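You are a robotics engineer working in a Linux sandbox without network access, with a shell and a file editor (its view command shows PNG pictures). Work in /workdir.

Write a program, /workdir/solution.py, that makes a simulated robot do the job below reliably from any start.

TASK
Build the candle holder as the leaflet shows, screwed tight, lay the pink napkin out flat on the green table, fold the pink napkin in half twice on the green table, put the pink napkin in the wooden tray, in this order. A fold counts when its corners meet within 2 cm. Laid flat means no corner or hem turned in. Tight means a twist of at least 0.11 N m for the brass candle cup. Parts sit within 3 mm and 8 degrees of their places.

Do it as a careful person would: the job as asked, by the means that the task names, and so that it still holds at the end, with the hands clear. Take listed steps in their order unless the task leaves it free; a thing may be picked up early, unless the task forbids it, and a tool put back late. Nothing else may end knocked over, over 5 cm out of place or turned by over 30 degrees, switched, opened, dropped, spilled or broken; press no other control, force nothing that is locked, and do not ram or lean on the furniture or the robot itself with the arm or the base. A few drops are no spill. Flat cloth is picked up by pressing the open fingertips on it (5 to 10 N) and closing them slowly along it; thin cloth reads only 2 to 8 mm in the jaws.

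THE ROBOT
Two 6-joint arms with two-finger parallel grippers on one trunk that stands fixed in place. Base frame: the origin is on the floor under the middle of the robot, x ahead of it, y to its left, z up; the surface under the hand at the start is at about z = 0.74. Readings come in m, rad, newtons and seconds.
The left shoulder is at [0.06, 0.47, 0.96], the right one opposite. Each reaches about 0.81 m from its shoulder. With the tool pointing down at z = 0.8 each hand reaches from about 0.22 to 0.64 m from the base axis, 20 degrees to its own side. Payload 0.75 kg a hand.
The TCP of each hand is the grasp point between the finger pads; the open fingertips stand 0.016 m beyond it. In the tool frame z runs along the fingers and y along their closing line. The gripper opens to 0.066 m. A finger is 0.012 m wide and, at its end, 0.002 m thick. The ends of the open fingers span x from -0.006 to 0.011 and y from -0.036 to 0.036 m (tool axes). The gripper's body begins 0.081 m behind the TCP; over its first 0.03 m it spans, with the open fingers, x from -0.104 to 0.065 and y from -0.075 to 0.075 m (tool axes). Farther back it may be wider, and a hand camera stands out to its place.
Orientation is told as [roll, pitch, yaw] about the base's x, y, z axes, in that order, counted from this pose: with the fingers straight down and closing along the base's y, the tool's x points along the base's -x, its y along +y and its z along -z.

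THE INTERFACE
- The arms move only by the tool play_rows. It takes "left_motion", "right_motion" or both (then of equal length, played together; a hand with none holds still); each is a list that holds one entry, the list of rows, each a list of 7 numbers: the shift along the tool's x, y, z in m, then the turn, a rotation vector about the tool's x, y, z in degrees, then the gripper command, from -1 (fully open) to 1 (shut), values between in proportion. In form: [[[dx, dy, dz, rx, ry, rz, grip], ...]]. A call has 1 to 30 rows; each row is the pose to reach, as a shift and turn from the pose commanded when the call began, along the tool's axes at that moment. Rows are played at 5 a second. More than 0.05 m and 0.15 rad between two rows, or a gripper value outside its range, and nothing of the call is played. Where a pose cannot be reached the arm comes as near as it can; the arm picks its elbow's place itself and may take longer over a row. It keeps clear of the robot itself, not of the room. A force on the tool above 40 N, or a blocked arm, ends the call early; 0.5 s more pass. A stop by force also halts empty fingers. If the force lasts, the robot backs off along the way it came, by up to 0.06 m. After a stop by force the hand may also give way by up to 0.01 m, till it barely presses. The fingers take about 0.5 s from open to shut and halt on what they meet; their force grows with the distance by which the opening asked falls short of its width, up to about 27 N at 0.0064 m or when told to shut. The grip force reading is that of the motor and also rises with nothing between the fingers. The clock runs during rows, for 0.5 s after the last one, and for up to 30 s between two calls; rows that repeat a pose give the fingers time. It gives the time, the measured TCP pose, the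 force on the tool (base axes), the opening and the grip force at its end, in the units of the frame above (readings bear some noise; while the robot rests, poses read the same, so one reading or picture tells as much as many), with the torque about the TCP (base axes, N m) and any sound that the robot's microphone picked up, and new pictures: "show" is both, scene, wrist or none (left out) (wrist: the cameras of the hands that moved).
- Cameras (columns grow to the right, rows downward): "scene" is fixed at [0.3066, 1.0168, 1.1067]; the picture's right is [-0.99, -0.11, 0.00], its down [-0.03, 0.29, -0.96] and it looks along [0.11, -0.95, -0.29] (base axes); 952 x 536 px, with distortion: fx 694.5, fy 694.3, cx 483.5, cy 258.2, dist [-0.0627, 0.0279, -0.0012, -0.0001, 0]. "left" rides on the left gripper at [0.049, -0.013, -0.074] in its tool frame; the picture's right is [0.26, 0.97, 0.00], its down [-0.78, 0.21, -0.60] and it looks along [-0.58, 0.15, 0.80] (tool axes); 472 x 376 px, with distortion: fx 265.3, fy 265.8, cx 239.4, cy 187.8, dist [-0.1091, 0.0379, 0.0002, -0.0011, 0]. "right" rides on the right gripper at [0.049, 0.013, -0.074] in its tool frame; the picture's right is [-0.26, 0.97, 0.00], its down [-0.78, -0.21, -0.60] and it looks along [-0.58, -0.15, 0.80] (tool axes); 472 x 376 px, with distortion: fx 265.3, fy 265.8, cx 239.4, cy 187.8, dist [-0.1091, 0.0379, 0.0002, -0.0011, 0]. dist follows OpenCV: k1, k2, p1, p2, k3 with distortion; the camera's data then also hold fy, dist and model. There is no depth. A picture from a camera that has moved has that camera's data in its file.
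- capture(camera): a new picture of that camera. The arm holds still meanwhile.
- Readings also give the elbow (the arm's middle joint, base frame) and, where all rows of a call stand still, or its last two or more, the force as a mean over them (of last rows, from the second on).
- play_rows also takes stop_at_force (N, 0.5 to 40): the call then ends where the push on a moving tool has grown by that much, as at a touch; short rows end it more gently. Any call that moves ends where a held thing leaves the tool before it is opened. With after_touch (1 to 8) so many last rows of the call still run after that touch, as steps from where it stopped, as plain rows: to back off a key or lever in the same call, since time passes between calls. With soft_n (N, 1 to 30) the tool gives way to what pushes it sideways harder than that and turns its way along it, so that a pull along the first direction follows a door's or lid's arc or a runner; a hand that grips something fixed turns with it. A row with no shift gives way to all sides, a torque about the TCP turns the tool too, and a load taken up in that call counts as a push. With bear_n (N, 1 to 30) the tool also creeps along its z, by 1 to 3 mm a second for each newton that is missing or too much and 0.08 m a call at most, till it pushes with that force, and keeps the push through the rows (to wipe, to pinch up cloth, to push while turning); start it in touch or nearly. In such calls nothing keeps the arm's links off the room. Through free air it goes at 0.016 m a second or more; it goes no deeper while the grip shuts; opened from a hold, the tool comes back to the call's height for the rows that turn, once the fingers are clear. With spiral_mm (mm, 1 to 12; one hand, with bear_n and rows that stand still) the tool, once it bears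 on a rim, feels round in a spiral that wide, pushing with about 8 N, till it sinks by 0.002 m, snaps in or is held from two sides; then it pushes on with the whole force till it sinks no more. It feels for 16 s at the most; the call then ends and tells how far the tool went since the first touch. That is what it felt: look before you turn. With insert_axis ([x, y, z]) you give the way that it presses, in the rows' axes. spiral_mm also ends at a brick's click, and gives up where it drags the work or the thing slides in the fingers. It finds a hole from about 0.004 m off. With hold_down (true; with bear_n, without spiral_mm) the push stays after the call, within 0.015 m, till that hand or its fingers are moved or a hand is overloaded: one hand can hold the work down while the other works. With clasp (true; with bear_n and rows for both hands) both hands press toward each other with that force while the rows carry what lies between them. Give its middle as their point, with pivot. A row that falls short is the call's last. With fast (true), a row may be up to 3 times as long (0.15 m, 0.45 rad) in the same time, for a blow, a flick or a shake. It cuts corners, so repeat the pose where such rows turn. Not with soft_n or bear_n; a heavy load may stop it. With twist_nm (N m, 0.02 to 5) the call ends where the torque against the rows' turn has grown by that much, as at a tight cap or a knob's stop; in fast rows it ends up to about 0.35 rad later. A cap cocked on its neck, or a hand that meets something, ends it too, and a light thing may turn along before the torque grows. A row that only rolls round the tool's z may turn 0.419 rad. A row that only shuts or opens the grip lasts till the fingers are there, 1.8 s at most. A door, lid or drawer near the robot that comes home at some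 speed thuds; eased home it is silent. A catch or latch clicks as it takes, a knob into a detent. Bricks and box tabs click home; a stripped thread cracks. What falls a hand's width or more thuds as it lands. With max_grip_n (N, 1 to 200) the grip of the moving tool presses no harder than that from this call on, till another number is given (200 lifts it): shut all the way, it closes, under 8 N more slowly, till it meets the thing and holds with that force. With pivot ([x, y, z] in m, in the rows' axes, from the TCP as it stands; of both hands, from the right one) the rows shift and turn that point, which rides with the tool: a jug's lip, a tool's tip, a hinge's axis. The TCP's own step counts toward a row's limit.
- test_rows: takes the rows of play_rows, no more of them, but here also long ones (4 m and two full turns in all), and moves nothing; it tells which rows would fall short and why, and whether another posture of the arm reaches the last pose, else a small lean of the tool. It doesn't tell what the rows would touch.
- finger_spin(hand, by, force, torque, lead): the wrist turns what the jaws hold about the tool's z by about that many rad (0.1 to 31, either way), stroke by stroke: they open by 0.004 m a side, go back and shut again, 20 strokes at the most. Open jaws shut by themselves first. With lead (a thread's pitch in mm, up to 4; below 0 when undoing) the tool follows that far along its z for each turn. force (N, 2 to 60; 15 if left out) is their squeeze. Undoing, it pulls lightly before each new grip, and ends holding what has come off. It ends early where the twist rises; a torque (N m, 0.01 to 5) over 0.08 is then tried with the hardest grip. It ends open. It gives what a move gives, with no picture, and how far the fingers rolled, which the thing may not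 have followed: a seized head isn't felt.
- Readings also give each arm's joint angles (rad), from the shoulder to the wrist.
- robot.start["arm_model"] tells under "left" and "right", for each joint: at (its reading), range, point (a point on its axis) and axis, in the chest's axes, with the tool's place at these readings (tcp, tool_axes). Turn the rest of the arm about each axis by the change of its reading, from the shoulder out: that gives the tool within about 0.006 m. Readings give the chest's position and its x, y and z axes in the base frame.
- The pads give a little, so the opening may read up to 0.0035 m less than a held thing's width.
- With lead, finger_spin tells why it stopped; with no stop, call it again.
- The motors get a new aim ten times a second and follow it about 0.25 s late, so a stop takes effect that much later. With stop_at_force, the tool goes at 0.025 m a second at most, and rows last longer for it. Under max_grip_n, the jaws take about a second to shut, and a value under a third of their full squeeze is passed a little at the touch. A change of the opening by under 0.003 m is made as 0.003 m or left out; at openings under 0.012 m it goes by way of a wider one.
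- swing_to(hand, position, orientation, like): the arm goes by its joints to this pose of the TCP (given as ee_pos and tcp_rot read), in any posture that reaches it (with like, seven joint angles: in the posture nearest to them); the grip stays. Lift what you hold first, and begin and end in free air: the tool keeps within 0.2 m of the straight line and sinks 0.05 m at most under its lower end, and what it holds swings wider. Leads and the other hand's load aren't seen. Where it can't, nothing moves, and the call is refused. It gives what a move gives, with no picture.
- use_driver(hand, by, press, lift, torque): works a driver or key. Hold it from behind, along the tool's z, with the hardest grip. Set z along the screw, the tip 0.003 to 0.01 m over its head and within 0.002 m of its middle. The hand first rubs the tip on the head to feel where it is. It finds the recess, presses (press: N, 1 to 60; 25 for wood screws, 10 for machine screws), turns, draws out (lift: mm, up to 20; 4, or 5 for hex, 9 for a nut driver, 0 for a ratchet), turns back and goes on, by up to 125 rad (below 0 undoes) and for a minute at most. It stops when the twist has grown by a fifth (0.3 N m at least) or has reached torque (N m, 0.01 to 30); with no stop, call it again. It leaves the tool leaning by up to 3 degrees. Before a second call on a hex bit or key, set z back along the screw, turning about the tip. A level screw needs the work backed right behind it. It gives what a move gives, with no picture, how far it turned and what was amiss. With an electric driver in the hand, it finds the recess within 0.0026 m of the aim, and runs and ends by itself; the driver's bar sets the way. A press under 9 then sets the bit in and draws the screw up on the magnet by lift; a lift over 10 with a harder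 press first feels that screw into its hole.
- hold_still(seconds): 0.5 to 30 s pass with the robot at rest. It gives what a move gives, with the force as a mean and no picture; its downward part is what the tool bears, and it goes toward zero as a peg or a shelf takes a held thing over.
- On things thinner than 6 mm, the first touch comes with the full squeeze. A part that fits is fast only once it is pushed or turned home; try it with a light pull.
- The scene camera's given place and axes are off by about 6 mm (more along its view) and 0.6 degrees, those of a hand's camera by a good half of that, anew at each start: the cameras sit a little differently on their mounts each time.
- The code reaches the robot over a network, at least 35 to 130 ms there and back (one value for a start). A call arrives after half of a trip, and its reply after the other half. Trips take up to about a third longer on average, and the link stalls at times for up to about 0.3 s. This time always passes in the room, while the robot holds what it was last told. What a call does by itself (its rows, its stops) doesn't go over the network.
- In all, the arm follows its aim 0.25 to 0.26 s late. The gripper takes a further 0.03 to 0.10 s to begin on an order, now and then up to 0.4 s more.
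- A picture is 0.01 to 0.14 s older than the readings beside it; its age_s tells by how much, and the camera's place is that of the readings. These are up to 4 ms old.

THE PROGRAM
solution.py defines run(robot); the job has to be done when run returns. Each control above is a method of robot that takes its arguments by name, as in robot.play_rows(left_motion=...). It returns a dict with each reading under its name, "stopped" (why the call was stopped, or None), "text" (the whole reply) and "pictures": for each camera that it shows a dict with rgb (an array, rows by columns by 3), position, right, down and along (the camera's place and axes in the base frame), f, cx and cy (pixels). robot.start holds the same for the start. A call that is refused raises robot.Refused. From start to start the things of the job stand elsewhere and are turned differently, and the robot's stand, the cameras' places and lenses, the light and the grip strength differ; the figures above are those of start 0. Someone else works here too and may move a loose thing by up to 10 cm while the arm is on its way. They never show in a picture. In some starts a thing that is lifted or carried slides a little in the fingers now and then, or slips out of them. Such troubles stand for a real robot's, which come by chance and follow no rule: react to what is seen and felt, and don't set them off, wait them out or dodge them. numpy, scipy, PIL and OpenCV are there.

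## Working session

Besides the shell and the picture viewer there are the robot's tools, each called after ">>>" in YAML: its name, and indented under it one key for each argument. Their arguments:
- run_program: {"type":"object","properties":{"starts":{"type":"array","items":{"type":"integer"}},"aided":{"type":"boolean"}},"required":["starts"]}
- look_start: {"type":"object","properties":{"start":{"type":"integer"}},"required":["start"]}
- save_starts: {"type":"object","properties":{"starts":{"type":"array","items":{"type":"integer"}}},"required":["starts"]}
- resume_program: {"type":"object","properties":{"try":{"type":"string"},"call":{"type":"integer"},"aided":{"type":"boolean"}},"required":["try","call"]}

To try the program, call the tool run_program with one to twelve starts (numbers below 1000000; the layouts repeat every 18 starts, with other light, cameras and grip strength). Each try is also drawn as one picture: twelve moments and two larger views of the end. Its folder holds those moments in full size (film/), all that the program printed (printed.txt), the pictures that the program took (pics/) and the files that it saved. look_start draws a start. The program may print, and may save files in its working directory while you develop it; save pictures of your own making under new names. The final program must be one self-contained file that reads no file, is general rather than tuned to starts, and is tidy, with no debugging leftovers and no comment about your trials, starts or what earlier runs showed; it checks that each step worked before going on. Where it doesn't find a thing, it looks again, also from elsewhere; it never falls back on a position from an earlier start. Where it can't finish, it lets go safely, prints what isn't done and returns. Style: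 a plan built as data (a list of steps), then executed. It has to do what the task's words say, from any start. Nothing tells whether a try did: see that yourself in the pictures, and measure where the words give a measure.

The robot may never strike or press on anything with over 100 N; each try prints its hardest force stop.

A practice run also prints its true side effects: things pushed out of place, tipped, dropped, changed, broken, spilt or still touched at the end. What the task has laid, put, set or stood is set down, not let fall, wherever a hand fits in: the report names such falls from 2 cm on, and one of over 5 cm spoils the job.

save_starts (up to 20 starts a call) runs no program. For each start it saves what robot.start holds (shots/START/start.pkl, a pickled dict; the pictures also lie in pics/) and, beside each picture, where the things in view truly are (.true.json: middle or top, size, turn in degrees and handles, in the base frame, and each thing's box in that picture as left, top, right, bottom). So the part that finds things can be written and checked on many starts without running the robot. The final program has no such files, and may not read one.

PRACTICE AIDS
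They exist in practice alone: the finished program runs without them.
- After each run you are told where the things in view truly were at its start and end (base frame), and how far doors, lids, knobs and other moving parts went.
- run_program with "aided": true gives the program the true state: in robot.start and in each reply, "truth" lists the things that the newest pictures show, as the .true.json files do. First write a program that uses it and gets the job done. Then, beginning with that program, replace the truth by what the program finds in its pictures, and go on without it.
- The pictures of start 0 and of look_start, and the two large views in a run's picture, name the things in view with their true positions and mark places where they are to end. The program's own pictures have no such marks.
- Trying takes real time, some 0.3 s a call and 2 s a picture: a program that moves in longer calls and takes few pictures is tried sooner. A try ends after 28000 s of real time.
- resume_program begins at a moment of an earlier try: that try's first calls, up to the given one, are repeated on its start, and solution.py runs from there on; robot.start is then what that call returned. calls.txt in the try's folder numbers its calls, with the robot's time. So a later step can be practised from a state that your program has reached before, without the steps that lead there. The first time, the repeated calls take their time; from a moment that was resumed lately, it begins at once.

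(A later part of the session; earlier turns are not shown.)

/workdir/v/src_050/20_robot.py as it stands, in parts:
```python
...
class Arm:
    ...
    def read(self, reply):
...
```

View /workdir/v/a.png

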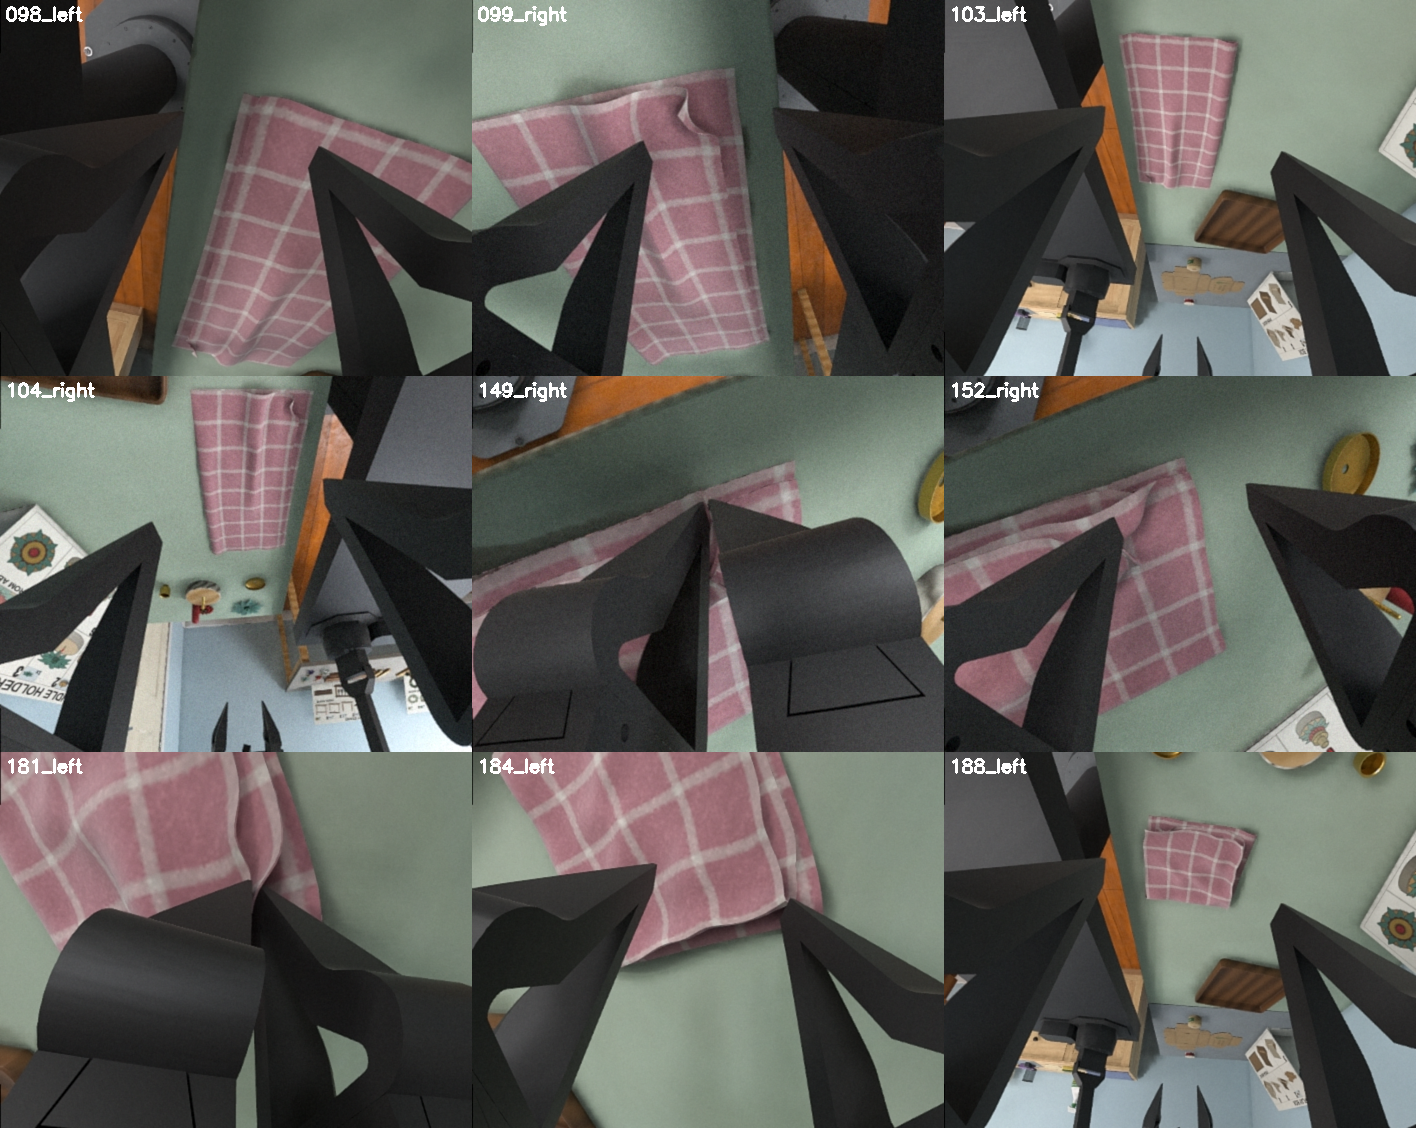

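```bash
cd /workdir; cat dev/f2.py; cat dev/z2.py; cat dev/devtools.py | head -120
```

```text
"""corner offsets after fold 2, in the frame of the site (along lay heading, along crease), by layer"""
import sys,glob,re,ast,numpy as np,math
for b in sys.argv[1].split(','):
  for d in sorted(glob.glob(f'/workdir/runs/{b}_start*')):
    step=''; prev=None
    try: lines=open(d+'/dev.txt').read().split('\n')
    except: continue
    for l in lines:
        if l.startswith('W STEP'): step='2' if 'again' in l else '1' if 'in half' in l else 'T' if 'in the tray' in l else ''; got=False
        if l.startswith('W fold') and step=='2':
            nums=[float(x) for x in re.findall(r'-?\d+\.\d*(?:e-?\d+)?',l.replace('float64',''))]; a0,a1=nums[2],nums[5]; start=np.array(nums[:2]); before=prev; hist=[]
        if l.startswith('W pinch') and 'hard' not in l: w=l[l.rindex('['):].strip()
        if l.startswith('W carried') and step=='2' and '[[' in l: got=True; hist.append(np.array(ast.literal_eval(l[l.index('[['):])))
        if l.startswith('LOOK') and '[[' in l:
            t=np.array(ast.literal_eval(l[l.index('[['):])); prev=t
            if step=='2' and got:
                u=np.array([math.cos(a0),math.sin(a0)]); side=(before[:,:2]-1000*start)@u; z=before[:,2]
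                order=sorted(range(4),key=lambda k:(side[k]<0, z[k] if side[k]>0 else -z[k]))
                R=np.array([[math.cos(a1),math.sin(a1)],[-math.sin(a1),math.cos(a1)]]); p=(t[order,:2]-t[:,:2].mean(0))@R.T
                print(d.split('/')[-1],w,'arm',np.abs(side[order]).round().astype(int),'hangz',hist[0][order,2],'along',p[:,0].round().astype(int),'across',p[:,1].round().astype(int),'z',t[order,2])
def dev_clear(body,room,b):
    arm=body.left; ty=room.tray[0][1]+0.335 if room.tray else 0
    def true_places():
        body.view()
        for p in PARTS: room.places[p]=true_of(body,p)[:2]
    true_places()
    for _ in range(6):
        near=[p for p in PARTS if room.places[p][1]-p.radius<0.285]
        if not near: break
        p=max(near,key=lambda p:room.places[p][1]); x,y=room.places[p]
        rot=attitude(-math.pi/2); g=grip_for(min(1.3*p.radius,0.06))
        a=arm.reaching(at((x,y-p.radius-0.02),0.004),rot); z=arm.reaching(at((x,0.30+0.3*p.radius),0.004),rot)
        body.travel({arm:raised(a,0.11)},grip=g); body.go(arm,a); body.go(arm,z,speed=0.1); body.go(arm,raised(z,0.11))
        true_places()
    say('W cleared',{p.name:room.places[p].round(2).tolist() for p in PARTS})
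    body.travel({arm:park_pose(arm)})
def dev_setup(robot,clear=True):
    robot=Recorder(robot); body=Body(robot); key=dev_key(robot); f0=f'/workdir/dev/cal/room{key}.pkl'
    if os.path.exists(f0):
        load_cal(body,key); room,b,f=dev_restore(body,f'../dev/cal/room{key}.pkl')
        if robot.start['t']<0.5: body.travel({arm:park_pose(arm) for arm in body.arms})
    else:
        views,spots,share,unsure=calibrate(body)
        pickle.dump([(a.offsets,a.mount,0,a.table) for a in body.arms],open(f'/workdir/dev/cal/{key}.pkl','wb'))
        room=Room(views,spots); b=Builder(body,room); f=Folder(body,room,views); del views
        body.travel({arm:park_pose(arm) for arm in body.arms})
        if not room.tray: f.find_tray()
        dev_save(robot,room,b,f); open(f0,'wb').write(open(f'state{robot.n:03d}.pkl','rb').read())
    if clear and robot.start['t']<0.5: dev_clear(body,room,b)
    return robot,body,room,b,f
# ---- development only ----
import pickle, time, os, sys
np.set_printoptions(precision=4, suppress=True, linewidth=170)
_LOG=open('dev.txt','w') if os.path.exists('.link') else sys.stdout
def say(*a):
    print(*a,file=_LOG,flush=True)
class Recorder:
    def __init__(s,robot):
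        s._r=robot; s.start=robot.start; s.Refused=robot.Refused; s.n=0; s.truth={}; s._t(robot.start)
        s.f=open('log.pkl','wb'); pickle.dump(('start',{},robot.start),s.f); s.t0=time.time(); s.time=robot.start.get('t',0)
    def _t(s,r):
        for t in r.get('truth') or []:
            if 'centre' in t: s.truth[t['name']]=t
    def __getattr__(s,name):
        def call(**kw):
            r=getattr(s._r,name)(**kw); s.n+=1; s._t(r); s.time=r.get('t',s.time)
            r2=dict(r)
            if r.get('pictures'):
                r2['pictures']={c:{**p,'rgb':cv2.imencode('.png',p['rgb'])[1]} for c,p in r['pictures'].items()}
            pickle.dump((name,kw,r2),s.f); s.f.flush()
            if name!='capture':
                hs=[h for h in('left','right') if h+'_motion' in kw or kw.get('hand')==h]
                say(f"  [{s.n}] t={s.time:.1f} rt={time.time()-s.t0:.0f} {name}",{k:v for k,v in kw.items() if 'motion' not in k} or '',*[f"{h[0]}:{len(kw.get(h+'_motion',[[]])[0])} {r[h+'_ee_pos']} F{r[h+'_force']} Tz{r[h+'_torque'][2]} w{r[h+'_width']}" for h in hs if h+'_ee_pos' in r],(r.get('stopped') or '')[:150],*[l for l in r['text'].split('\n') if ':' not in l[:32] and not l.startswith(('stopped','left joints','right joints'))],*[l for l in r['text'].split('\n') if l.startswith('sound')])
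            else: say(f"  [{s.n}] capture {kw['camera']}")
            return r
        return call
def read_log(path):
    out=[]
    with open(path+'/log.pkl','rb') as f:
        while True:
            try: x=pickle.load(f)
            except Exception: break
            if isinstance(x,list): return x
            for p in (x[2].get('pictures') or {}).values():
                if p['rgb'].ndim<3: p['rgb']=cv2.imdecode(p['rgb'],1)
            out.append(x)
    return out
class Replay:
    def __init__(s,start): s.start=start
def logged_views(path):
    L=read_log(path); body=Body(Replay(L[0][2])); V=[]
    for n,(name,kw,r) in enumerate(L):
        if 'left_ee_pos' in r: body.take(r)
        for c,p in (r.get('pictures') or {}).items():
            v=View(p,{'left':body.left,'right':body.right}.get(c)); v.n=n; v.cam=c; v.raw=p; v.truth={t['name']:t for t in r.get('truth') or [] if 'centre' in t}; V.append(v)
    return L,body,V
def dev_key(robot):
    return os.path.basename(os.getcwd()).split('_start')[1].split('_')[0]
def dev_cal(robot, body):
    """calibrate, or load the calibration when resumed"""
    f=f'/workdir/dev/cal/{dev_key(robot)}.pkl'
    if robot.start['t']>0.5 or (os.path.exists(f) and globals().get('SKIP_CAL')):
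        for a,c in zip(body.arms,pickle.load(open(f,'rb'))): a.offsets,a.mount,_,a.table=c
        return
    views,spots,share,unsure=calibrate(body); say('cal',len(spots),share,np.degrees(unsure))
    for a in body.arms: say(np.degrees(a.offsets),a.mount)
    pickle.dump([(a.offsets,a.mount,0,a.table) for a in body.arms],open(f,'wb'))
def load_cal(body,key,V=()):
    for a,c in zip(body.arms,pickle.load(open(f'/workdir/dev/cal/{key}.pkl','rb'))): a.offsets,a.mount,_,a.table=c
    for v in V: v.place()
def map_image(top):
    t=top.tint; g=t[...,2]-(t[...,0]+t[...,1])/3
    im=np.clip(np.exp(np.dstack([g+t[...,1]-0.1,g,g+t[...,0]-0.1]))*150,0,255).astype(np.uint8)*top.known[...,None].astype(np.uint8)
    return np.ascontiguousarray(im[::-1,::-1])
def map_px(top,xy):
    p=(np.asarray(xy)[...,:2]-top.origin)/top.step; n=len(top.xy)
    return np.round(np.stack([n-1-p[...,1],n-1-p[...,0]],-1)).astype(np.int32)
def draw_napkin(nap,truth=None,marks=()):
    top=nap.map; im=map_image(top); P=lambda xy:tuple(int(x) for x in map_px(top,xy))
    cv2.polylines(im,[map_px(top,nap.rim)],True,(255,120,0),1)
    for c in nap.corners:
        for d in (c.first,c.second): cv2.line(im,P(c.xy),P(c.xy+0.02*d),(0,0,0),1)
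        cv2.putText(im,f'{c.score:.2f}',P(c.xy-0.02*unit(c.first+c.second)+[0,0.012]),0,0.4,(0,0,160),1)
    if truth:
        for k,c in enumerate(truth['own_corners']): cv2.circle(im,P(c),2,(0,255,255),-1); cv2.putText(im,str(k),P(c),0,0.4,(0,255,255),1)
    for m in marks: cv2.circle(im,P(m),3,(0,200,0),-1)
    return im
TRUE_NAMES={'birch foot':'birch foot','leaf collar':'teal leaf collar','berry ring':'red berry ring','drip dish':'brass drip dish','candle cup':'brass candle cup','candle':'short red candle'}
def true_of(body,part):
    t=body.robot.truth.get(TRUE_NAMES[part.name])
    return np.array(t['centre'])-[0,0,TABLE_Z+part.height/2] if t else np.zeros(3)
def dev_survey(run):
    """views and spots of an earlier try's look round"""
    L,b,V=logged_views('/workdir/runs/'+run); load_cal(b,run.split('start')[1],V)
    vs=[v for v in V if v.arm and 0<v.n<28]
    return vs,adjust(vs,find_tracks(vs),b.arms)[0]
def dev_steps(b,steps):
    try:
        for f in steps:
            for k in range(6):
                try:
                    if k: b.recover()
                    f(); break
                except Again as e: say('W AGAIN',e)
            else: raise Failed('tries')
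    except Failed as e: say('W FAILED',e); print('failed',e)
def dev_corners(body):
    if not body.robot.truth: return ''
    body.view(); return [[round(x*1000) for x in (c[0],c[1],c[2]-TABLE_Z)] for c in body.robot.truth['pink napkin']['own_corners']]
def dev_look(f):
    n=f.napkin; r=f.body.robot; t=r.truth.get('pink napkin')
    cv2.imwrite(f'nap{r.n:03d}.png',draw_napkin(n,t,n.quad))
    say('LOOK',r.n,'rt',round(time.time()-r.t0),'area',round(n.area/SIDE**2,3),(n.sides*1000).round(),(n.diagonals*1000).round(),(n.sizes*1000).round(),(n.missing*1000).round(),n.whole,*([t['lies_open'],t['top_z'],[[round(x*1000) for x in (c[0],c[1],c[2]-TABLE_Z)] for c in t['own_corners']]] if t else []))
    if time.time()-r.t0>r.__dict__.get('limit',1e9): raise Late()
def dev_variant(body): return VARIANTS.get(int(dev_key(body.robot)),0)
VARIANTS={}
def dev_save(robot,room,b,f):
    d=dict(places={p.name:v for p,v in room.places.items()},built=[p.name for p in room.built],leaflet=room.leaflet and (room.leaflet.middle,room.leaflet.axes,room.leaflet.half),tray=room.tray,edge=room.edge,space=room.space,level=b.level,site=f.site,hem=f.swept,centre=f.napkin.centre)
    pickle.dump(d,open(f'state{robot.n:03d}.pkl','wb'))
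def dev_restore(body,path):
    d=pickle.load(open('/workdir/runs/'+path,'rb')); P={p.name:p for p in PARTS}
    room=Room.__new__(Room); room.places={P[n]:v for n,v in d['places'].items()}; room.built=[P[n] for n in d['built']]; room.leaflet=d['leaflet'] and Box(*d['leaflet'])
    room.tray,room.edge,room.space=d['tray'],d['edge'],d['space']; room.map=Map.__new__(Map); room.map.step=0.004; room.map.xy=np.array([-0.1,-0.55])+0.004*np.stack(np.mgrid[:300,:300],-1)
    b=Builder(body,room); b.level=d['level']; f=Folder.__new__(Folder); f.body,f.room,f.site,f.swept=body,room,d['site'],d['hem'] if isinstance(d['hem'],list) else [FAR]; f.napkin=Napkin.__new__(Napkin); f.napkin.centre=d['centre']
    return room,b,f
def dev_execute(robot,room,b,f,plan,limit=1e9):
    def wrap_(step,act=None):
        act=step.action
        def go():
            dev_save(robot,room,b,f); act()
```

```bash
cd /workdir; python3 - <<'E'
import glob,re,ast,numpy as np,itertools
for d in sorted(glob.glob('runs/04[3-9]_*')+glob.glob('runs/050_*')):
    try: L=open(d+'/dev.txt').read().split('\n')
    except: continue
    for i,l in enumerate(L):
        if l.startswith('W STEP fold the napkin in half again'):
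            blk=[]
            for m in L[i+1:]:
                if m.startswith('W STEP'): break
                blk.append(m)
            car=[m for m in blk if m.startswith('W carried')]
            p=[m for m in blk if m.startswith('W pinch')]
            if len(car)>=2 and p and p[-1].count(',')>=4:
                w=ast.literal_eval(p[-1][p[-1].rindex('['):])
                if w[0]>0.0026:
                    print('==',d[5:],w)
                    prev=[m for m in L[:i] if 'W look' in m or 'W nap' in m][-1:]
                    for m in prev+[x for x in blk if x.startswith(('W fold','W carried','W look','W nap'))]: print('  ',m[:230])
E
```

```text
== 048_start4 [0.0029, 0.0027]
   W fold (array([0.3932, 0.0734]), -1.415458734363455) (array([0.4375, 0.02  ]), -1.0) 0.118 [[0.1, 0.1, 0.1, 0.1, 0.1, 0.1, 0.1], [0.2, 0.2, 0.2, 0.2, 0.2, 0.2, 0.2]] [0.7, 0.4]
   W carried [0.0028, 0.0027] [[577, -43, 14], [592, -64, 28], [585, -65, 13], [571, -49, 15]]
   W carried [0.0028, 0.0027] [[549, -9, 1], [554, -10, 4], [555, -19, 1], [545, -15, 1]]
== 050_start10 [0.0041, 0.0041]
   W fold (array([0.4305, 0.0707]), -1.4926127831523555) (array([0.4625, 0.036 ]), -0.9) 0.118 [[-0.0, -0.0, -0.0, 0.1, 0.1, 0.1, 0.1], [0.3, 0.3, 0.3, 0.3, 0.3, 0.3, 0.3]] [0.7, 0.55]
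   W carried [0.0041, 0.0041] [[592, -1, 14], [622, -24, 19], [613, -27, 14], [596, -17, 19]]
   W carried [0.0041, 0.0038] [[569, 28, 1], [581, 22, 16], [576, 22, 9], [558, 24, 10]]
== 050_start33 [0.0031, 0.0037]
   W fold (array([0.396, 0.072]), -1.465296664950007) (array([0.4375, 0.036 ]), -0.9) 0.118 [[0.2, 0.2, 0.2, 0.2, 0.2, 0.2, 0.2], [0.2, 0.2, 0.2, 0.2, 0.2, 0.2, 0.2]] [0.7, 0.4]
   W carried [0.0031, 0.0037] [[570, -25, 6], [557, -7, 4], [596, -15, 28], [568, -30, 8]]
   W carried [0.0031, 0.0037] [[545, 26, 2], [544, 25, 1], [553, 55, 1], [545, 22, 2]]
== 050_start58 [0.0027, 0.0019]
   W fold (array([0.3978, 0.0729]), -1.4606619157706717) (array([0.4375, 0.02  ]), -1.0) 0.118 [[0.1, 0.1, 0.1, 0.1, 0.1, 0.1, 0.1], [0.2, 0.2, 0.2, 0.2, 0.2, 0.2, 0.2]] [0.7, 0.4]
   W carried [0.0026, 0.0019] [[564, -47, 14], [586, -59, 37], [570, -61, 11], [572, -53, 17]]
   W carried [0.0026, 0.0019] [[542, -1, 1], [553, 7, 4], [556, -12, 1], [544, -5, 2]]
```

```bash
cd /workdir; python3 dev/f2.py 044,045,046,047,048,049,050 2>&1 | cut -c1-220; cat dev/z9.py | head -70
```

```text
044_start0 [0.0034, 0.0027] arm [165 166 158 161] hangz [ 5 10 25  6] along [  7   4 -15   4] across [ 5  0 -7  1] z [1 2 1 1]
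044_start10 [0.0038, 0.0023] arm [163 162 156 156] hangz [-1 29 37 29] along [ 36  10 -46   0] across [ 16 -11  10 -16] z [1 5 1 1]
044_start22 [0.0017, 0.0025] arm [136 156 164 159] hangz [ 1  8 12  1] along [ 29   7 -13 -23] across [ 27 -41 -15  29] z [2 8 1 1]
044_start29 [0.0027, 0.0024] arm [157 157 166 162] hangz [17 13 11 13] along [-2 10 -3 -4] across [-8 -7  5 10] z [1 3 1 0]
044_start3 [0.0031, 0.0022] arm [158 166 156 137] hangz [ 3  6 11 19] along [ 10   8  -3 -15] across [ 2 -9 -7 15] z [9 9 1 2]
044_start33 [0.0041, 0.0017] arm [158 154 155 168] hangz [-10  14  41  26] along [ 29   9 -31  -8] across [  8   3   2 -14] z [ 1 12  0  1]
044_start4 [0.0018, 0.002] arm [154 161 157 171] hangz [-35  17   9   1] along [ 41  -2  -9 -30] across [122 -78 -77  32] z [1 9 1 1]
045_start0 [0.0027, 0.0023] arm [168 170 155 157] hangz [1 9 5 1] along [ 10   5 -19   4] across [ 1 -7 -4  9] z [ 1 10  1  1]
045_start11 [0.0019, 0.0023] arm [159 154 160 167] hangz [1 3 6 3] along [ 21 -10  -8  -3] across [ 43 -12 -37   7] z [20  2  1 14]
045_start22 [0.0022, 0.0017] arm [150 160 158 170] hangz [1 9 1 1] along [ 43  -3 -12 -28] across [ 54 -47 -48  42] z [3 9 1 1]
045_start29 [0.003, 0.0021] arm [159 160 162 163] hangz [1 1 4 5] along [  5   8 -16   3] across [ 4  0 -7  2] z [2 1 1 1]
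045_start4 [0.0018, 0.0017] arm [150 156 161 170] hangz [1 8 1 1] along [ 59 -10 -10 -38] across [ 89 -64 -63  38] z [ 1 11  1  1]
045_start40 [0.0028, 0.0016] arm [155 156 161 166] hangz [ 1 10  2  1] along [  7   4 -14   3] across [ 0  6 -7  1] z [ 1 11  1  1]
045_start47 [0.0024, 0.0024] arm [157 156 167 166] hangz [1 1 1 1] along [ 39  -3 -10 -25] across [ 29 -50 -45  67] z [1 3 1 0]
045_start58 [0.0029, 0.0036] arm [157 157 164 170] hangz [ 1 10  1  1] along [  6   3 -13   4] across [ 2 -2 -4  4] z [ 1 10  1  1]
045_start65 [0.0027, 0.0029] arm [162 162 159 164] hangz [1 1 4 4] along [  8   9 -16  -1] across [ 2  8 -8 -2] z [1 1 1 1]
045_start8 [0.0018, 0.0021] arm [165 156 163 157] hangz [1 1 1 1] along [ 53  -4 -25 -24] across [ 47 -67 -39  59] z [1 1 4 1]
047_start1 [0.0033, 0.0039] arm [164 156 164 163] hangz [ 1 24  1  1] along [ 10 -12  -2   4] across [-3 12 -8 -1] z [3 3 1 3]
047_start29 [0.0033, 0.0045] arm [162 164 157 151] hangz [12  5  5  6] along [ 1  4 -4 -2] across [ 0 -1  1  1] z [7 6 1 2]
047_start40 [0.0037, 0.003] arm [164 162 156 156] hangz [22 23 14 13] along [-1  3 -5  3] across [ 6  3 -3 -7] z [4 5 1 1]
048_start10 [0.0026, 0.0026] arm [158 160 151 163] hangz [15 23 19 13] along [  9   8 -19   2] across [  4   4 -15   7] z [1 6 0 1]
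048_start4 [0.0029, 0.0027] arm [171 163 156 155] hangz [13 28 14 15] along [ 8 -1 -5 -2] across [ 0  5  1 -6] z [1 5 1 1]
050_start1 [0.0018] arm [158 158 163 160] hangz [1 1 1 1] along [ 15   4 -31  12] across [-19  -9  42 -15] z [3 2 2 2]
050_start1 [0.0027] arm [157 158 159 162] hangz [1 5 1 1] along [ 14   1 -23   8] across [-6 -4 -1 11] z [1 7 1 3]
050_start10 [0.0041, 0.0041] arm [155 156 158 148] hangz [14 19 14 19] along [ 5  8 -4 -8] across [  3   7   1 -10] z [ 9 16  1 10]
050_start11 [0.0027] arm [163 160 159 160] hangz [1 5 1 1] along [ 13  -3 -11   1] across [  2   5 -11   4] z [1 8 1 2]
050_start11 [0.0019] arm [149 160 150 157] hangz [ 3  1 12  1] along [ 34  22 -31 -25] across [-12  17  -1  -4] z [14  6  2  0]
050_start15 [0.0019] arm [156 154 167 169] hangz [1 1 2 1] along [  7  53  15 -75] across [ 62  -9  20 -72] z [1 1 1 1]
050_start22 [0.0022] arm [163 166 155 155] hangz [2 1 1 1] along [  9  13 -24   2] across [ 10  10  -7 -12] z [2 1 4 4]
050_start22 [0.002] arm [155 176 147 162] hangz [0 1 6 1] along [ 47  38 -18 -68] across [ 13  37  13 -63] z [ 1 37  2  1]
050_start29 [0.0027] arm [164 162 158 160] hangz [1 5 1 1] along [ 8 -3 -9  4] across [-12 -12  21   2] z [2 5 1 2]
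050_start33 [0.0031, 0.0037] arm [153 152 153 151] hangz [ 8 28  4  6] along [  7 -14   3   4] across [-8 19 -6 -5] z [2 1 1 2]
050_start4 [0.0018] arm [167 163 154 155] hangz [ 1 10 17  1] along [ 83  13 -20 -77] across [ -29   44   92 -107] z [ 1 19  1  1]
050_start40 [0.0018] arm [168 158 161 155] hangz [5 1 1 1] along [ 54  21   8 -83] across [-29   5  70 -47] z [ 8 32  2  1]
050_start40 [0.0023] arm [160 164 150 158] hangz [5 3 1 1] along [10  9 -9 -9] across [  3 -12  16  -8] z [8 9 1 1]
050_start58 [0.0027, 0.0019] arm [157 151 139 141] hangz [11 37 14 17] along [13 -5 -6 -1] across [ 1 10 -5 -6] z [1 4 1 2]
050_start69 [0.0022] arm [165 161 157 158] hangz [1 1 1 5] along [ 11   7 -13  -5] across [-8 -4 -1 14] z [ 1  2  1 10]
KEYS=[4,22,40,58,76,94,112,130,11,29,47,1]
def dev_pinch(f,poses,press,deep,step,gap=HEM_GAP):
    body=f.body
    f.come_down(poses,gap,press,True)
    fz=[round(a.force[2]) for a in poses]; z=[round(1000*(a.tip[2]-TABLE_Z),1) for a in poses]; roll=[round(a.rot[2,1],3) for a in poses]
    wide=gap
    for _ in range(4):
        widths=np.linspace(wide,0.014,math.ceil((wide-0.014)/step)+1)[1:]
        stopped=body.still(poses,[grip_for(w) for w in widths],max_grip_n=12 if press<10 else 200)
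        wide=max(a.width for a in poses)
        if not stopped or wide<0.017: break
        body.follow({a:[p]*2 for a,p in poses.items()},grip=grip_for(wide),press=[press/2,press])
    w0=[a.width for a in poses]
    if not deep: body.still(poses,[1,1,1],max_grip_n=10)
    body.follow({a:[p,p,raised(p,0.002),raised(p,0.004)] for a,p in poses.items()},press=[press/2,press/4,0,0])
    if deep: body.still(poses,[1,1,1],max_grip_n=4)
    w1=[a.width for a in poses]
    body.still(poses,[1,1],max_grip_n=200 if max(w1)<BUNCH else 10)
    w2=[a.width for a in poses]
    body.view()
    f.unpinch(poses,gap)
    return dict(fz=fz,z=z,roll=roll,w0=w0,w1=w1,w2=w2)
def dev_samples(f):
    rng=np.random.default_rng(int(dev_key(f.body.robot))+f.body.robot.n); body=f.body; bad=0
    while True:
        n=f.napkin
        if not (n.sizes[0]<0.19 and n.sizes[1]>0.28 and n.area>0.44*SIDE**2): raise Undone('spoilt')
        if n.sizes[1]<0.318 and bad<2:
            bad+=1; line=across(toward(n.angle))
            st=[in_line(body.arms,n.centre+0.045*toward(n.angle),line,s,0.001,math.pi/2,0,0.6) for s in (n.sizes[1]-0.04,0.305)]
            if poses:=f.plan(st)[1]:
                say('W restretch'); f.drag(*poses); f.look(); continue
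        bad=0
        for k in range(2):
            press=float(rng.choice([4,7,12,18])); inset=float(rng.choice([0.003,0.011,0.023])); deep=bool(rng.random()<0.65); step=float(rng.choice([0.0041,0.0041,0.012])); lean=float(rng.choice([0,0,-0.4,0.4]))
            for shift in rng.permutation([-0.04,0,0,0.04]):
                c=n.centre+shift*across(toward(n.angle)); span=0.141-inset
                middle=n.chord(c,toward(n.angle))[1]-(inset+span/2)*toward(n.angle)
                poses=f.plan(f.lifting((middle,n.angle-math.pi/2),span)[:1])[1]
                if poses: break
            if not poses: raise Undone('no reach')
            poses=poses[0]; L=body.left
            if lean:
                pos,rot=poses[L]; tip=pos+rot@[0.003,0,TIP]; tip[2]=TABLE_Z+0.001
                new=tipped(tip,rot@turn([0,lean,0]))
                if L.reaches(*new) and hand_box(new).gap(hand_box(poses[body.right]))>0.02 and hand_box(new).gap(TABLE)>0.005: poses[L]=new
            leans=[round(float(p[1][:2,2]@toward(n.angle)),2) for p in poses.values()]
            try: r=dev_pinch(f,poses,press,deep,step)
            except Again as e: say('W X again',e); continue
            say('X',dict(press=press,inset=inset,deep=deep,step=step,shift=float(shift),leans=leans,length=round(float(n.sizes[1]),3),**{k:[float(x) for x in v] for k,v in r.items()}))
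        f.look()
def run(robot):
    robot,body,room,b,f=dev_setup(robot)
    f.swept=[FAR,FAR]
    plan=make_plan(b,f)[9:13]; plan[-1].action=lambda:dev_samples(f); plan[-1].tries=30
    dev_execute(robot,room,b,f,plan,1500)
```

```bash
cd /workdir; cat dev/z10.py; cat src/25_planning.py; grep -n "def \|^class " src/20_robot.py
```

```text
KEYS=[4,22,40,58,76,94,112,130,11,29,47,1]
#        gap, outside, lift, both
KINDS=[(0.052,0.007,0.04,0),(0.06,0.009,0.04,0),(0.036,0.008,0.035,0),(0.051,0.007,0.04,1),(0.052,0.007,0.055,0),(0.051,0.007,0.05,1)]
VARIANTS=dict(zip(KEYS,[0,3,1,2,4,5,0,3,1,2,5,4]))
def dev_scoop(self,start,end,gap,press=6):
    body=self.body; wide=gap
    for _ in range(5):
        widths=np.linspace(wide,0.012,math.ceil((wide-0.012)/0.0041)+1)[1:]
        stopped=body.follow({a:[between(start[a],end[a],(gap-w)/(gap-0.004)) for w in widths] for a in start},grip=[grip_for(w) for w in widths],press=press,max_grip_n=200)
        wide=max(a.width for a in start)
        if not stopped or wide<0.016: break
        say('W regather',wide)
    w0=[a.width for a in start]
    body.follow({a:[end[a]]*4 for a in start},grip=1,press=[press,press,press/2,press/4],max_grip_n=10)
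    body.follow({a:[end[a],raised(end[a],0.002),raised(end[a],0.004)] for a in start},grip=1,press=[1,0,0])
    w1=[a.width for a in start]
    body.still(start,[1,1],max_grip_n=200 if max(w1)<BUNCH else 10)
    say('W scoop',w0,w1,[a.width for a in start])
def fold_again(self):
    body=self.body; L,R=body.arms
    self.count=getattr(self,'count',-1)+1
    gap,outside,lift,both=KINDS[(dev_variant(body)+self.count)%len(KINDS)]; tilt=0.85
    napkin=self.napkin
    if not napkin.is_folded(SIDE/2,SIDE) or napkin.sizes[0]>napkin.sizes[1]: raise Undone("the napkin does not lie folded in half")
    v=toward(napkin.angle); back,hem=napkin.chord(napkin.centre,v); ua=napkin.angle-math.pi/2
    near,far=back+0.011*v,hem-0.02*v; span=norm(far-near); middle=(near+far)/2
    def work(site):
        lead=site[1]-0.75*math.pi
        return [[{R:Station(at(site[0]+0.085*toward(lead)+0.008,0.001),lead+math.pi/2)}],self.laying(site,span,tilt)]
    poses,site=self.plan_fold((middle,ua),span,self.sites((SIDE/4,SIDE/4),0.05,[(0.45,0.02,-0.8)],work),tilt)
    a,b=hem+(outside-gap/2)*v,hem+(outside-gap+0.002)*v
    S=None
    if both:
        plans=[]
        for sgn in (1,-1):
            c=ua+sgn*math.pi/2; Rs=lambda h:Station(at(near,h),ua)
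            st=[{L:Station(at(a,0.001),c),R:Rs(0.001)},{L:Station(at(b,0.001),c),R:Rs(0.001)},{L:Station(at(b,lift),c),R:Rs(lift-0.024)},
                {L:Station(at(hem+0.01*v,lift+0.005),c,0,0.3),R:Rs(lift-0.024)},{L:Station(at(hem+0.02*v,lift+0.02),(c+ua)/2,0,0.3),R:Rs(lift-0.024)},
                {L:Station(at(far,lift+0.015),ua),R:Rs(lift-0.024)},{L:Station(at(far,lift-0.028),ua),R:Rs(lift-0.024)}]
            midway=(middle+site[0]+0.13*toward(site[1]))/2,ua+wrap(site[1]-ua)/2
            plans.append(self.plan(st+self.lifting((middle,ua),span)[1:]+self.lifting(midway,span)[1:]+self.laying(site,span,tilt),20))
        S=min(plans,key=lambda p:p[0])[1]
        if S: say('W leans',[[round(float(p[arm][1][:2,2]@v),1) for p in S] for arm in (L,R)])
    say('W kind',gap,outside,lift,both,bool(S))
    if S:
        start=dict(S[0]); self.come_down(start,gap,7,[R]); shift=start[R][0]-S[0][R][0]
        for p in S[1:7]: p[R]=p[R][0]+shift,p[R][1]
        dev_scoop(self,start,S[1],gap)
        body.move(legs([S[2]]),speed=0.05); say('W lifted',[x.width for x in body.arms],dev_corners(body))
        body.still([L],[grip_for(0.015),grip_for(0.03)],max_grip_n=200)
        body.move({L:[p[L] for p in S[3:6]]},speed=0.1,grip=grip_for(0.045)); body.view(L); say('W let',dev_corners(body))
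        body.move({L:[S[6][L]]},speed=0.06)
        body.still([L],[grip_for(w) for w in (0.035,0.025,0.015)]+[1,1],max_grip_n=6); w1=L.width
        body.still([L],[1,1],max_grip_n=200 if w1<BUNCH else 10)
        poses=S[6:]
    else:
        P=self.plan([{L:Station(at(xy,h),napkin.angle,0,sl)} for xy,h,sl in ((a,0.001,0),(b,0.001,0),(b,lift,0),(hem+0.01*v,lift+0.005,0.3))],20)[1]
        if not P: raise Undone('no scoop')
        start=dict(P[0]); self.come_down(start,gap,7); dev_scoop(self,start,P[1],gap)
        body.move(legs([P[2]]),speed=0.05); say('W lifted',[L.width],dev_corners(body))
        body.still([L],[grip_for(0.015),grip_for(0.03)],max_grip_n=200)
        body.move(legs([P[3]]),speed=0.1,grip=grip_for(0.045)); self.rise([L]); say('W let',dev_corners(body))
        first=poses[0]
        body.travel({arm:drawn_back(arm,first[arm],0.16,0.07) for arm in body.arms},grip=grip_for(HEM_GAP),max_grip_n=200)
        body.move({arm:[drawn_back(arm,p,0.14,0.02),raised(p,0.05 if arm is L else 0.025)] for arm,p in first.items()}); body.view(L)
        own={R:self.onto_line(R,first[R])}
        body.move({R:[raised(own[R],0.008)],L:[raised(first[L],0.009)]},speed=0.05)
        body.follow({R:[raised(own[R],0.003)]+[own[R]]*3},press=[0,0,3.5,7])
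        self.gather(own,HEM_GAP,0.014,7,12)
        body.follow({R:[own[R],own[R],raised(own[R],0.002),raised(own[R],0.004)]},press=[3.5,2,0,0])
        body.follow({R:[raised(own[R],0.004)]*3},grip=1,max_grip_n=4)
        body.still([L],[grip_for(w) for w in (0.04,0.03,0.02,0.012)]+[1,1],max_grip_n=6); w1=L.width
        body.still(body.arms,[1,1],max_grip_n=200 if max(w1,R.width)<BUNCH else 10)
    say('W pinch',[0,0],[w1],[w1,R.width],[L.width,R.width]); body.view(L); body.view()
    self.swept+=[NEAR,NEAR]
    self.carry(poses[1:-2],0.12,rest=3); self.carry(poses[-2:],0.1); self.release(body.arms,-0.025*toward(site[1]))
    self.closed=site[1]-0.75*math.pi
    napkin=self.look(site[0]); say("W stagger",(1000*napkin.stagger(self.closed+math.pi)).round())
    if time.time()-body.robot.t0>body.robot.limit-420: raise Late()
    raise Undone('more samples')
Folder.fold_again=fold_again
def run(robot):
    robot,body,room,b,f=dev_setup(robot)
    f.swept=[FAR,FAR]
    dev_execute(robot,room,b,f,make_plan(b,f)[9:13],850)
# --------------------------------------------------------------------------------------------
# Planning how the hands hold cloth
# --------------------------------------------------------------------------------------------

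LEANS = np.arange(-1.2, 1.21, 0.1)
LEANED = np.array([attitude(0, lean) for lean in LEANS])


class Station:
    """A place for the fingertips, with their closing line level along a heading or tilted toward it.

    The hand is free to lean about that line, and to tilt by up to slack more or less.
    """

    def __init__(self, tip, closing, tilt=0.0, slack=0.0):
        self.tip, self.closing, self.tilt, self.slack = np.array(tip, float), closing, tilt, slack

    def choices(self, arm, flip, obstacles):
        """For each lean, the cost, position and orientation of an arm's best pose, with its hand this way round."""
        tilts = np.arange(-self.slack, self.slack + 0.01, 0.15)
        tilts -= tilts[np.abs(tilts).argmin()]
        hinge = np.r_[-across(toward(self.closing)), 0]
        leaned = turn(UP * (self.closing + flip * math.pi / 2)) @ LEANED
        rot = np.array([turn(hinge * (self.tilt + tilt)) for tilt in tilts])[:, None] @ leaned
        pos = tipped(self.tip, rot)[0]
        good = arm.reaches(pos, rot)
        for box in obstacles:
            good[good] = hand_box((pos[good], rot[good])).gap(box) > 0.005
        cost = np.where(good, np.add.outer(1.5 * tilts ** 2, LEANS ** 2) + 0.03 * arm.wrist(pos, rot)[..., 5] ** 2, np.inf)
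        best = cost.argmin(0), np.arange(len(LEANS))
        return cost[best], pos[best], rot[best]


def joint_cost(choices):
    """The cost of the arms' choices taken together, by their leans; infinite where the hands would meet."""
    cost = functools.reduce(np.add.outer, [own[0] for own in choices]).copy()
    if len(choices) == 2:
        picks = np.nonzero(np.isfinite(cost))
        first, second = (hand_box((pos[pick], rot[pick])) for (_, pos, rot), pick in zip(choices, picks))
        cost[picks] += np.where(first.gap(second) > 0.02, 0, np.inf)
    return cost


def plan_hands(stations, obstacles, stiffness):
    """Poses for a list of {arm: Station}: their cost and a list of {arm: pose}, or infinity and None.

    The stiffness weighs how a hand's lean changes from one station to the next.
    """
    arms, best = list(stations[0]), (math.inf, None)
    choices = functools.cache(lambda k, arm, flip: stations[k][arm].choices(arm, flip, obstacles))
    change = stiffness * np.subtract.outer(LEANS, LEANS) ** 2
    for flips in itertools.product((1, -1), repeat=len(arms)):
        totals, reached = [], 0.0
        while len(totals) < len(stations) and np.isfinite(reached).any():
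            reached = reached + joint_cost([choices(len(totals), *key) for key in zip(arms, flips)])
            totals.append(reached)
            for _ in arms:
                reached = (reached[..., None] + change).min(-2).T
        if not totals[-1].min() / len(stations) < best[0]:
            continue
        poses, ahead = [], 0.0
        for k in reversed(range(len(stations))):
            picks = np.unravel_index((totals[k] + ahead).argmin(), totals[k].shape)
            ahead = functools.reduce(np.add.outer, [change[pick] for pick in picks])
            poses.insert(0, {arm: tuple(own[pick] for own in choices(k, arm, flip)[1:]) for arm, flip, pick in zip(arms, flips, picks)})
        if np.abs(np.diff([[arm.wrist(*own[arm])[5] for arm in arms] for own in poses], axis=0)).max(initial=0) < 2:
            best = totals[-1].min() / len(stations), poses
    return best


def in_line(arms, middle, line, span, height, closing, tilt=0.0, slack=0.0):
    """Stations for both hands, a span apart on a line that runs from the right hand to the left."""
    return {arm: Station(at(middle + line * arm.side * span / 2, height), closing, tilt, slack) for arm in arms}


def legs(poses):
    """A list of {arm: pose} as {arm: list of poses}."""
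    return {arm: [own[arm] for own in poses] for arm in poses[0]}


5:class Arm:
18:    def __init__(self, name, start):
41:    def chain(self, q):
51:    def solve(self, pos, rot, q):
64:    def read(self, reply):
73:    def sag(self, q):
77:    def resync(self):
81:    def slacken(self):
86:    def pose(self):
91:    def pos(self):
95:    def rot(self):
99:    def tip(self):
103:    def forearm(self, wrist):
111:    def wrist(self, pos, rot):
122:    def pose_of(self, wrist):
130:    def glide(self, a, b, share):
134:    def reaches(self, pos, rot):
143:    def follows(self, *path):
149:    def bearing(self, xy):
152:    def leaning(self, tip, yaw, most=0.8):
160:    def reaching(self, tip, rot, most=1.25):
169:    def rows(self, poses, grips, presses):
195:def halved(rows):
207:def grip_for(width):
212:class View:
215:    def __init__(self, picture, arm=None):
230:    def free(self):
235:    def tint(self):
239:    def placed(self, offsets, mount):
249:    def place(self):
253:    def project(self, points):
266:    def local_rays(self, pixels):
272:    def rays(self, pixels):
275:    def ground(self, pixels, height=0.0):
280:    def sample(self, image, points):
286:class Body:
289:    def __init__(self, robot):
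294:    def take(self, reply):
300:    def view(self, arm=None):
305:    def play(self, rows, **options):
324:    def follow(self, poses, grip=None, press=0.0, **options):
347:    def move(self, paths, speed=0.2, rest=0, **options):
361:    def travel(self, goals, speed=0.25, **options):
372:    def go(self, arm, *path, **options):
375:    def still(self, arms, grips, **options):
379:    def roll(self, arm, angle, step=0.4, grip=None, **options):
386:    def settle(self, goals, within=0.001, tries=4):
```

```bash
cd /workdir; for d in runs/052_start*; do echo == $d; grep -E '^W (kind|scoop|lifted|regather)|^LOOK' $d/dev.txt | grep -B1 -A3 'W kind' | grep -v '^--' | sed -E 's/^LOOK [0-9]+ rt [0-9]+ area//; s/\[[0-9. ]+\] \[[0-9. ]+\] (\[[0-9. ]+\]) \[[-0-9. ]+\] True/\1/' | cut -c1-150 | head -9; done; python3 - <<'E'
import glob,ast
for d in sorted(glob.glob('/workdir/runs/051_*')):
    X=[ast.literal_eval(l[2:]) for l in open(d+'/dev.txt') if l.startswith('X ')]
    print(d[-9:],' '.join(f"{x['w2'][0]*1e4:.0f}/{x['w2'][1]*1e4:.0f}" for x in X))
E
```

```text
== runs/052_start1
 0.506 [167. 326.] 0.51 0.756 [[487, 255, 6], [557, -61, 2], [547, -61, 1], [492, 252, 1]]
W kind 0.052 0.007 0.055 0 False
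W scoop [0.0123] [0.003] [0.0027]
W lifted [0.0027] [[503, 224, 2], [565, -21, 2], [558, -31, 1], [506, 224, 1]]
 0.257 [175. 173.] 0.28 0.772 [[553, 18, 1], [563, 38, 1], [511, -25, 1], [483, -5, 0]]
== runs/052_start11
 0.532 [173. 332.] 0.51 0.75 [[501, 249, 2], [556, -68, 1], [553, -72, 1], [501, 241, 1]]
W kind 0.06 0.009 0.04 0 False
W scoop [0.0125] [0.0027] [0.0023]
W lifted [0.0023] [[513, 224, 1], [560, -33, 2], [561, -43, 1], [511, 217, 1]]
 0.267 [190. 158.] 0.28 0.769 [[552, 13, 1], [558, 53, 1], [560, 35, 1], [535, 17, 13]]
== runs/052_start112
 0.505 [163. 330.] 0.52 0.748 [[497, 246, 8], [561, -67, 2], [562, -70, 1], [501, 248, 1]]
W kind 0.052 0.007 0.04 0 False
W scoop [0.0119] [0.0027] [0.0024]
W lifted [0.0024] [[513, 220, 3], [568, -39, 4], [569, -46, 1], [516, 219, 1]]
 0.268 [168. 172.] 0.27 0.767 [[572, 23, 1], [577, 25, 5], [581, 7, 1], [577, 13, 1]]
== runs/052_start130
 0.491 [159. 329.] 0.5 0.759 [[500, 246, 8], [555, -68, 2], [549, -72, 1], [499, 244, 1]]
W kind 0.051 0.007 0.04 1 False
W scoop [0.0117] [0.0111] [0.0111]
W lifted [0.0111] [[515, 221, 1], [560, -43, 1], [552, -63, 1], [503, 237, 1]]
 0.269 [188. 182.] 0.28 0.775 [[541, -19, 1], [556, -11, 1], [500, -82, 3], [485, -53, 1]]
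== runs/052_start22
 0.503 [161. 332.] 0.51 0.754 [[503, 248, 9], [555, -68, 2], [553, -67, 1], [500, 249, 1]]
W kind 0.051 0.007 0.04 1 False
W scoop [0.0118] [0.0109] [0.0109]
W lifted [0.0109] [[512, 231, 1], [557, -44, 2], [557, -59, 1], [505, 243, 1]]
 0.288 [203. 174.] 0.29 0.779 [[553, -22, 1], [575, 14, 1], [444, -73, 34], [487, -39, 1]]
== runs/052_start29
 0.495 [161. 327.] 0.51 0.745 [[501, 253, 1], [555, -62, 2], [557, -67, 1], [504, 250, 1]]
W kind 0.036 0.008 0.035 0 False
W scoop [0.0117] [0.0048] [0.0042]
W lifted [0.0042] [[506, 243, 1], [559, -46, 2], [561, -52, 1], [508, 240, 1]]
 0.226 [167. 157.] 0.24 0.771 [[446, 1, 1], [511, -77, 1], [479, -88, 1], [452, -3, 0]]
== runs/052_start4
 0.498 [160. 331.] 0.5 0.757 [[497, 245, 12], [559, -70, 2], [551, -72, 1], [501, 243, 1]]
W kind 0.052 0.007 0.04 0 False
W scoop [0.0118] [0.0109] [0.0108]
W lifted [0.0108] [[519, 218, 5], [563, -47, 1], [556, -61, 1], [505, 236, 1]]
 0.294 [209. 190.] 0.3 0.795 [[528, -17, 1], [564, 9, 1], [503, -81, 1], [492, -63, 1]]
== runs/052_start40
 0.5 [161. 328.] 0.51 0.756 [[505, 247, 12], [554, -68, 2], [550, -73, 1], [507, 246, 1]]
W kind 0.06 0.009 0.04 0 False
W scoop [0.0124] [0.0115] [0.0115]
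W lifted [0.0115] [[510, 230, 3], [559, -37, 4], [561, -50, 1], [511, 241, 1]]
 0.275 [178. 174.] 0.28 0.76 [[540, -38, 1], [559, -6, 3], [558, -32, 1], [552, -40, 1]]
== runs/052_start47
 0.517 [166. 329.] 0.51 0.757 [[491, 246, 1], [500, 247, 1], [548, -70, 1], [553, -67, 1]]
W kind 0.051 0.007 0.05 1 True
W scoop [0.0115, 0.0119] [0.0024, 0.0024] [0.0021, 0.0021]
W lifted [0.0021, 0.0021] [[512, 201, 1], [516, 199, 3], [544, -47, 2], [551, -44, 1]]
 0.215 [164. 154.] 0.23 0.773 [[459, 0, 1], [459, 14, 0], [465, -70, 1], [470, -73, 1]]
== runs/052_start58
 0.498 [160. 333.] 0.51 0.758 [[503, 248, 12], [559, -64, 2], [550, -68, 1], [503, 247, 1]]
W kind 0.036 0.008 0.035 0 False
W scoop [0.0108] [0.0019] [0.0019]
W lifted [0.0019] [[521, 232, 5], [562, -52, 1], [553, -59, 1], [504, 246, 1]]
 0.182 [180. 153.] 0.18 0.783 [[497, -16, 1], [510, -88, 1], [521, -77, 15], [477, -21, 4]]
== runs/052_start76
 0.495 [160. 328.] 0.5 0.759 [[504, 245, 10], [557, -71, 1], [550, -71, 1], [505, 245, 1]]
W kind 0.052 0.007 0.055 0 False
W scoop [0.012] [0.011] [0.011]
W lifted [0.011] [[521, 215, 3], [563, -31, 1], [553, -62, 1], [509, 240, 1]]
 0.302 [195. 199.] 0.3 0.775 [[564, -1, 1], [572, 31, 1], [517, -62, 1], [498, -44, 1]]
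== runs/052_start94
 0.505 [162. 335.] 0.52 0.768 [[502, 223, 1], [527, -101, 1], [502, -109, 1], [501, 215, 1]]
W kind 0.051 0.007 0.05 1 False
W scoop [0.0112] [0.0021] [0.0021]
W lifted [0.0021] [[518, 193, 2], [538, -70, 2], [516, -93, 1], [515, 185, 1]]
 0.228 [172. 161.] 0.24 0.775 [[468, -62, 1], [495, -100, 10], [433, -130, 1], [475, -56, 1]]
51_start1 27/18 21/18 15/21 120/27 93/30 33/33 24/114 30/27 18/30 33/24 15/33 120/39
1_start11 15/19 46/27 114/30 125/34 19/27 19/30
_start112 24/24 119/73 30/27 16/27 46/38 41/27 24/24 41/24 30/27 24/19
_start130 24/36 12/33 126/30 126/30 27/24 21/0 24/27 45/123 0/18 3/117
1_start22 31/17 36/25 25/31 126/31 22/17 20/132 17/39 20/25 17/34 17/17 20/39 17/20
1_start29 36/27 24/18 120/18 33/24 36/24 126/30 21/24 126/30 18/27 30/33
51_start4 27/17 134/17 20/36 21/119
1_start40 30/23 35/21 16/23 23/46 25/25 23/23 25/21 30/30 23/37 23/23 32/39 110/23
1_start47 24/32 24/24 21/24 18/24 21/21 115/56 18/38 18/21 35/115 21/35
1_start58 36/16 27/18 32/25 19/39 0/21 24/26 15/13 22/25 112/32 18/20
1_start76 27/18 27/22 32/110 125/22 20/32 118/30 20/25 20/25 22/22 118/120
1_start94 18/35 35/123 42/18 28/24 21/38 24/24 18/24 28/21 18/21 14/21
```

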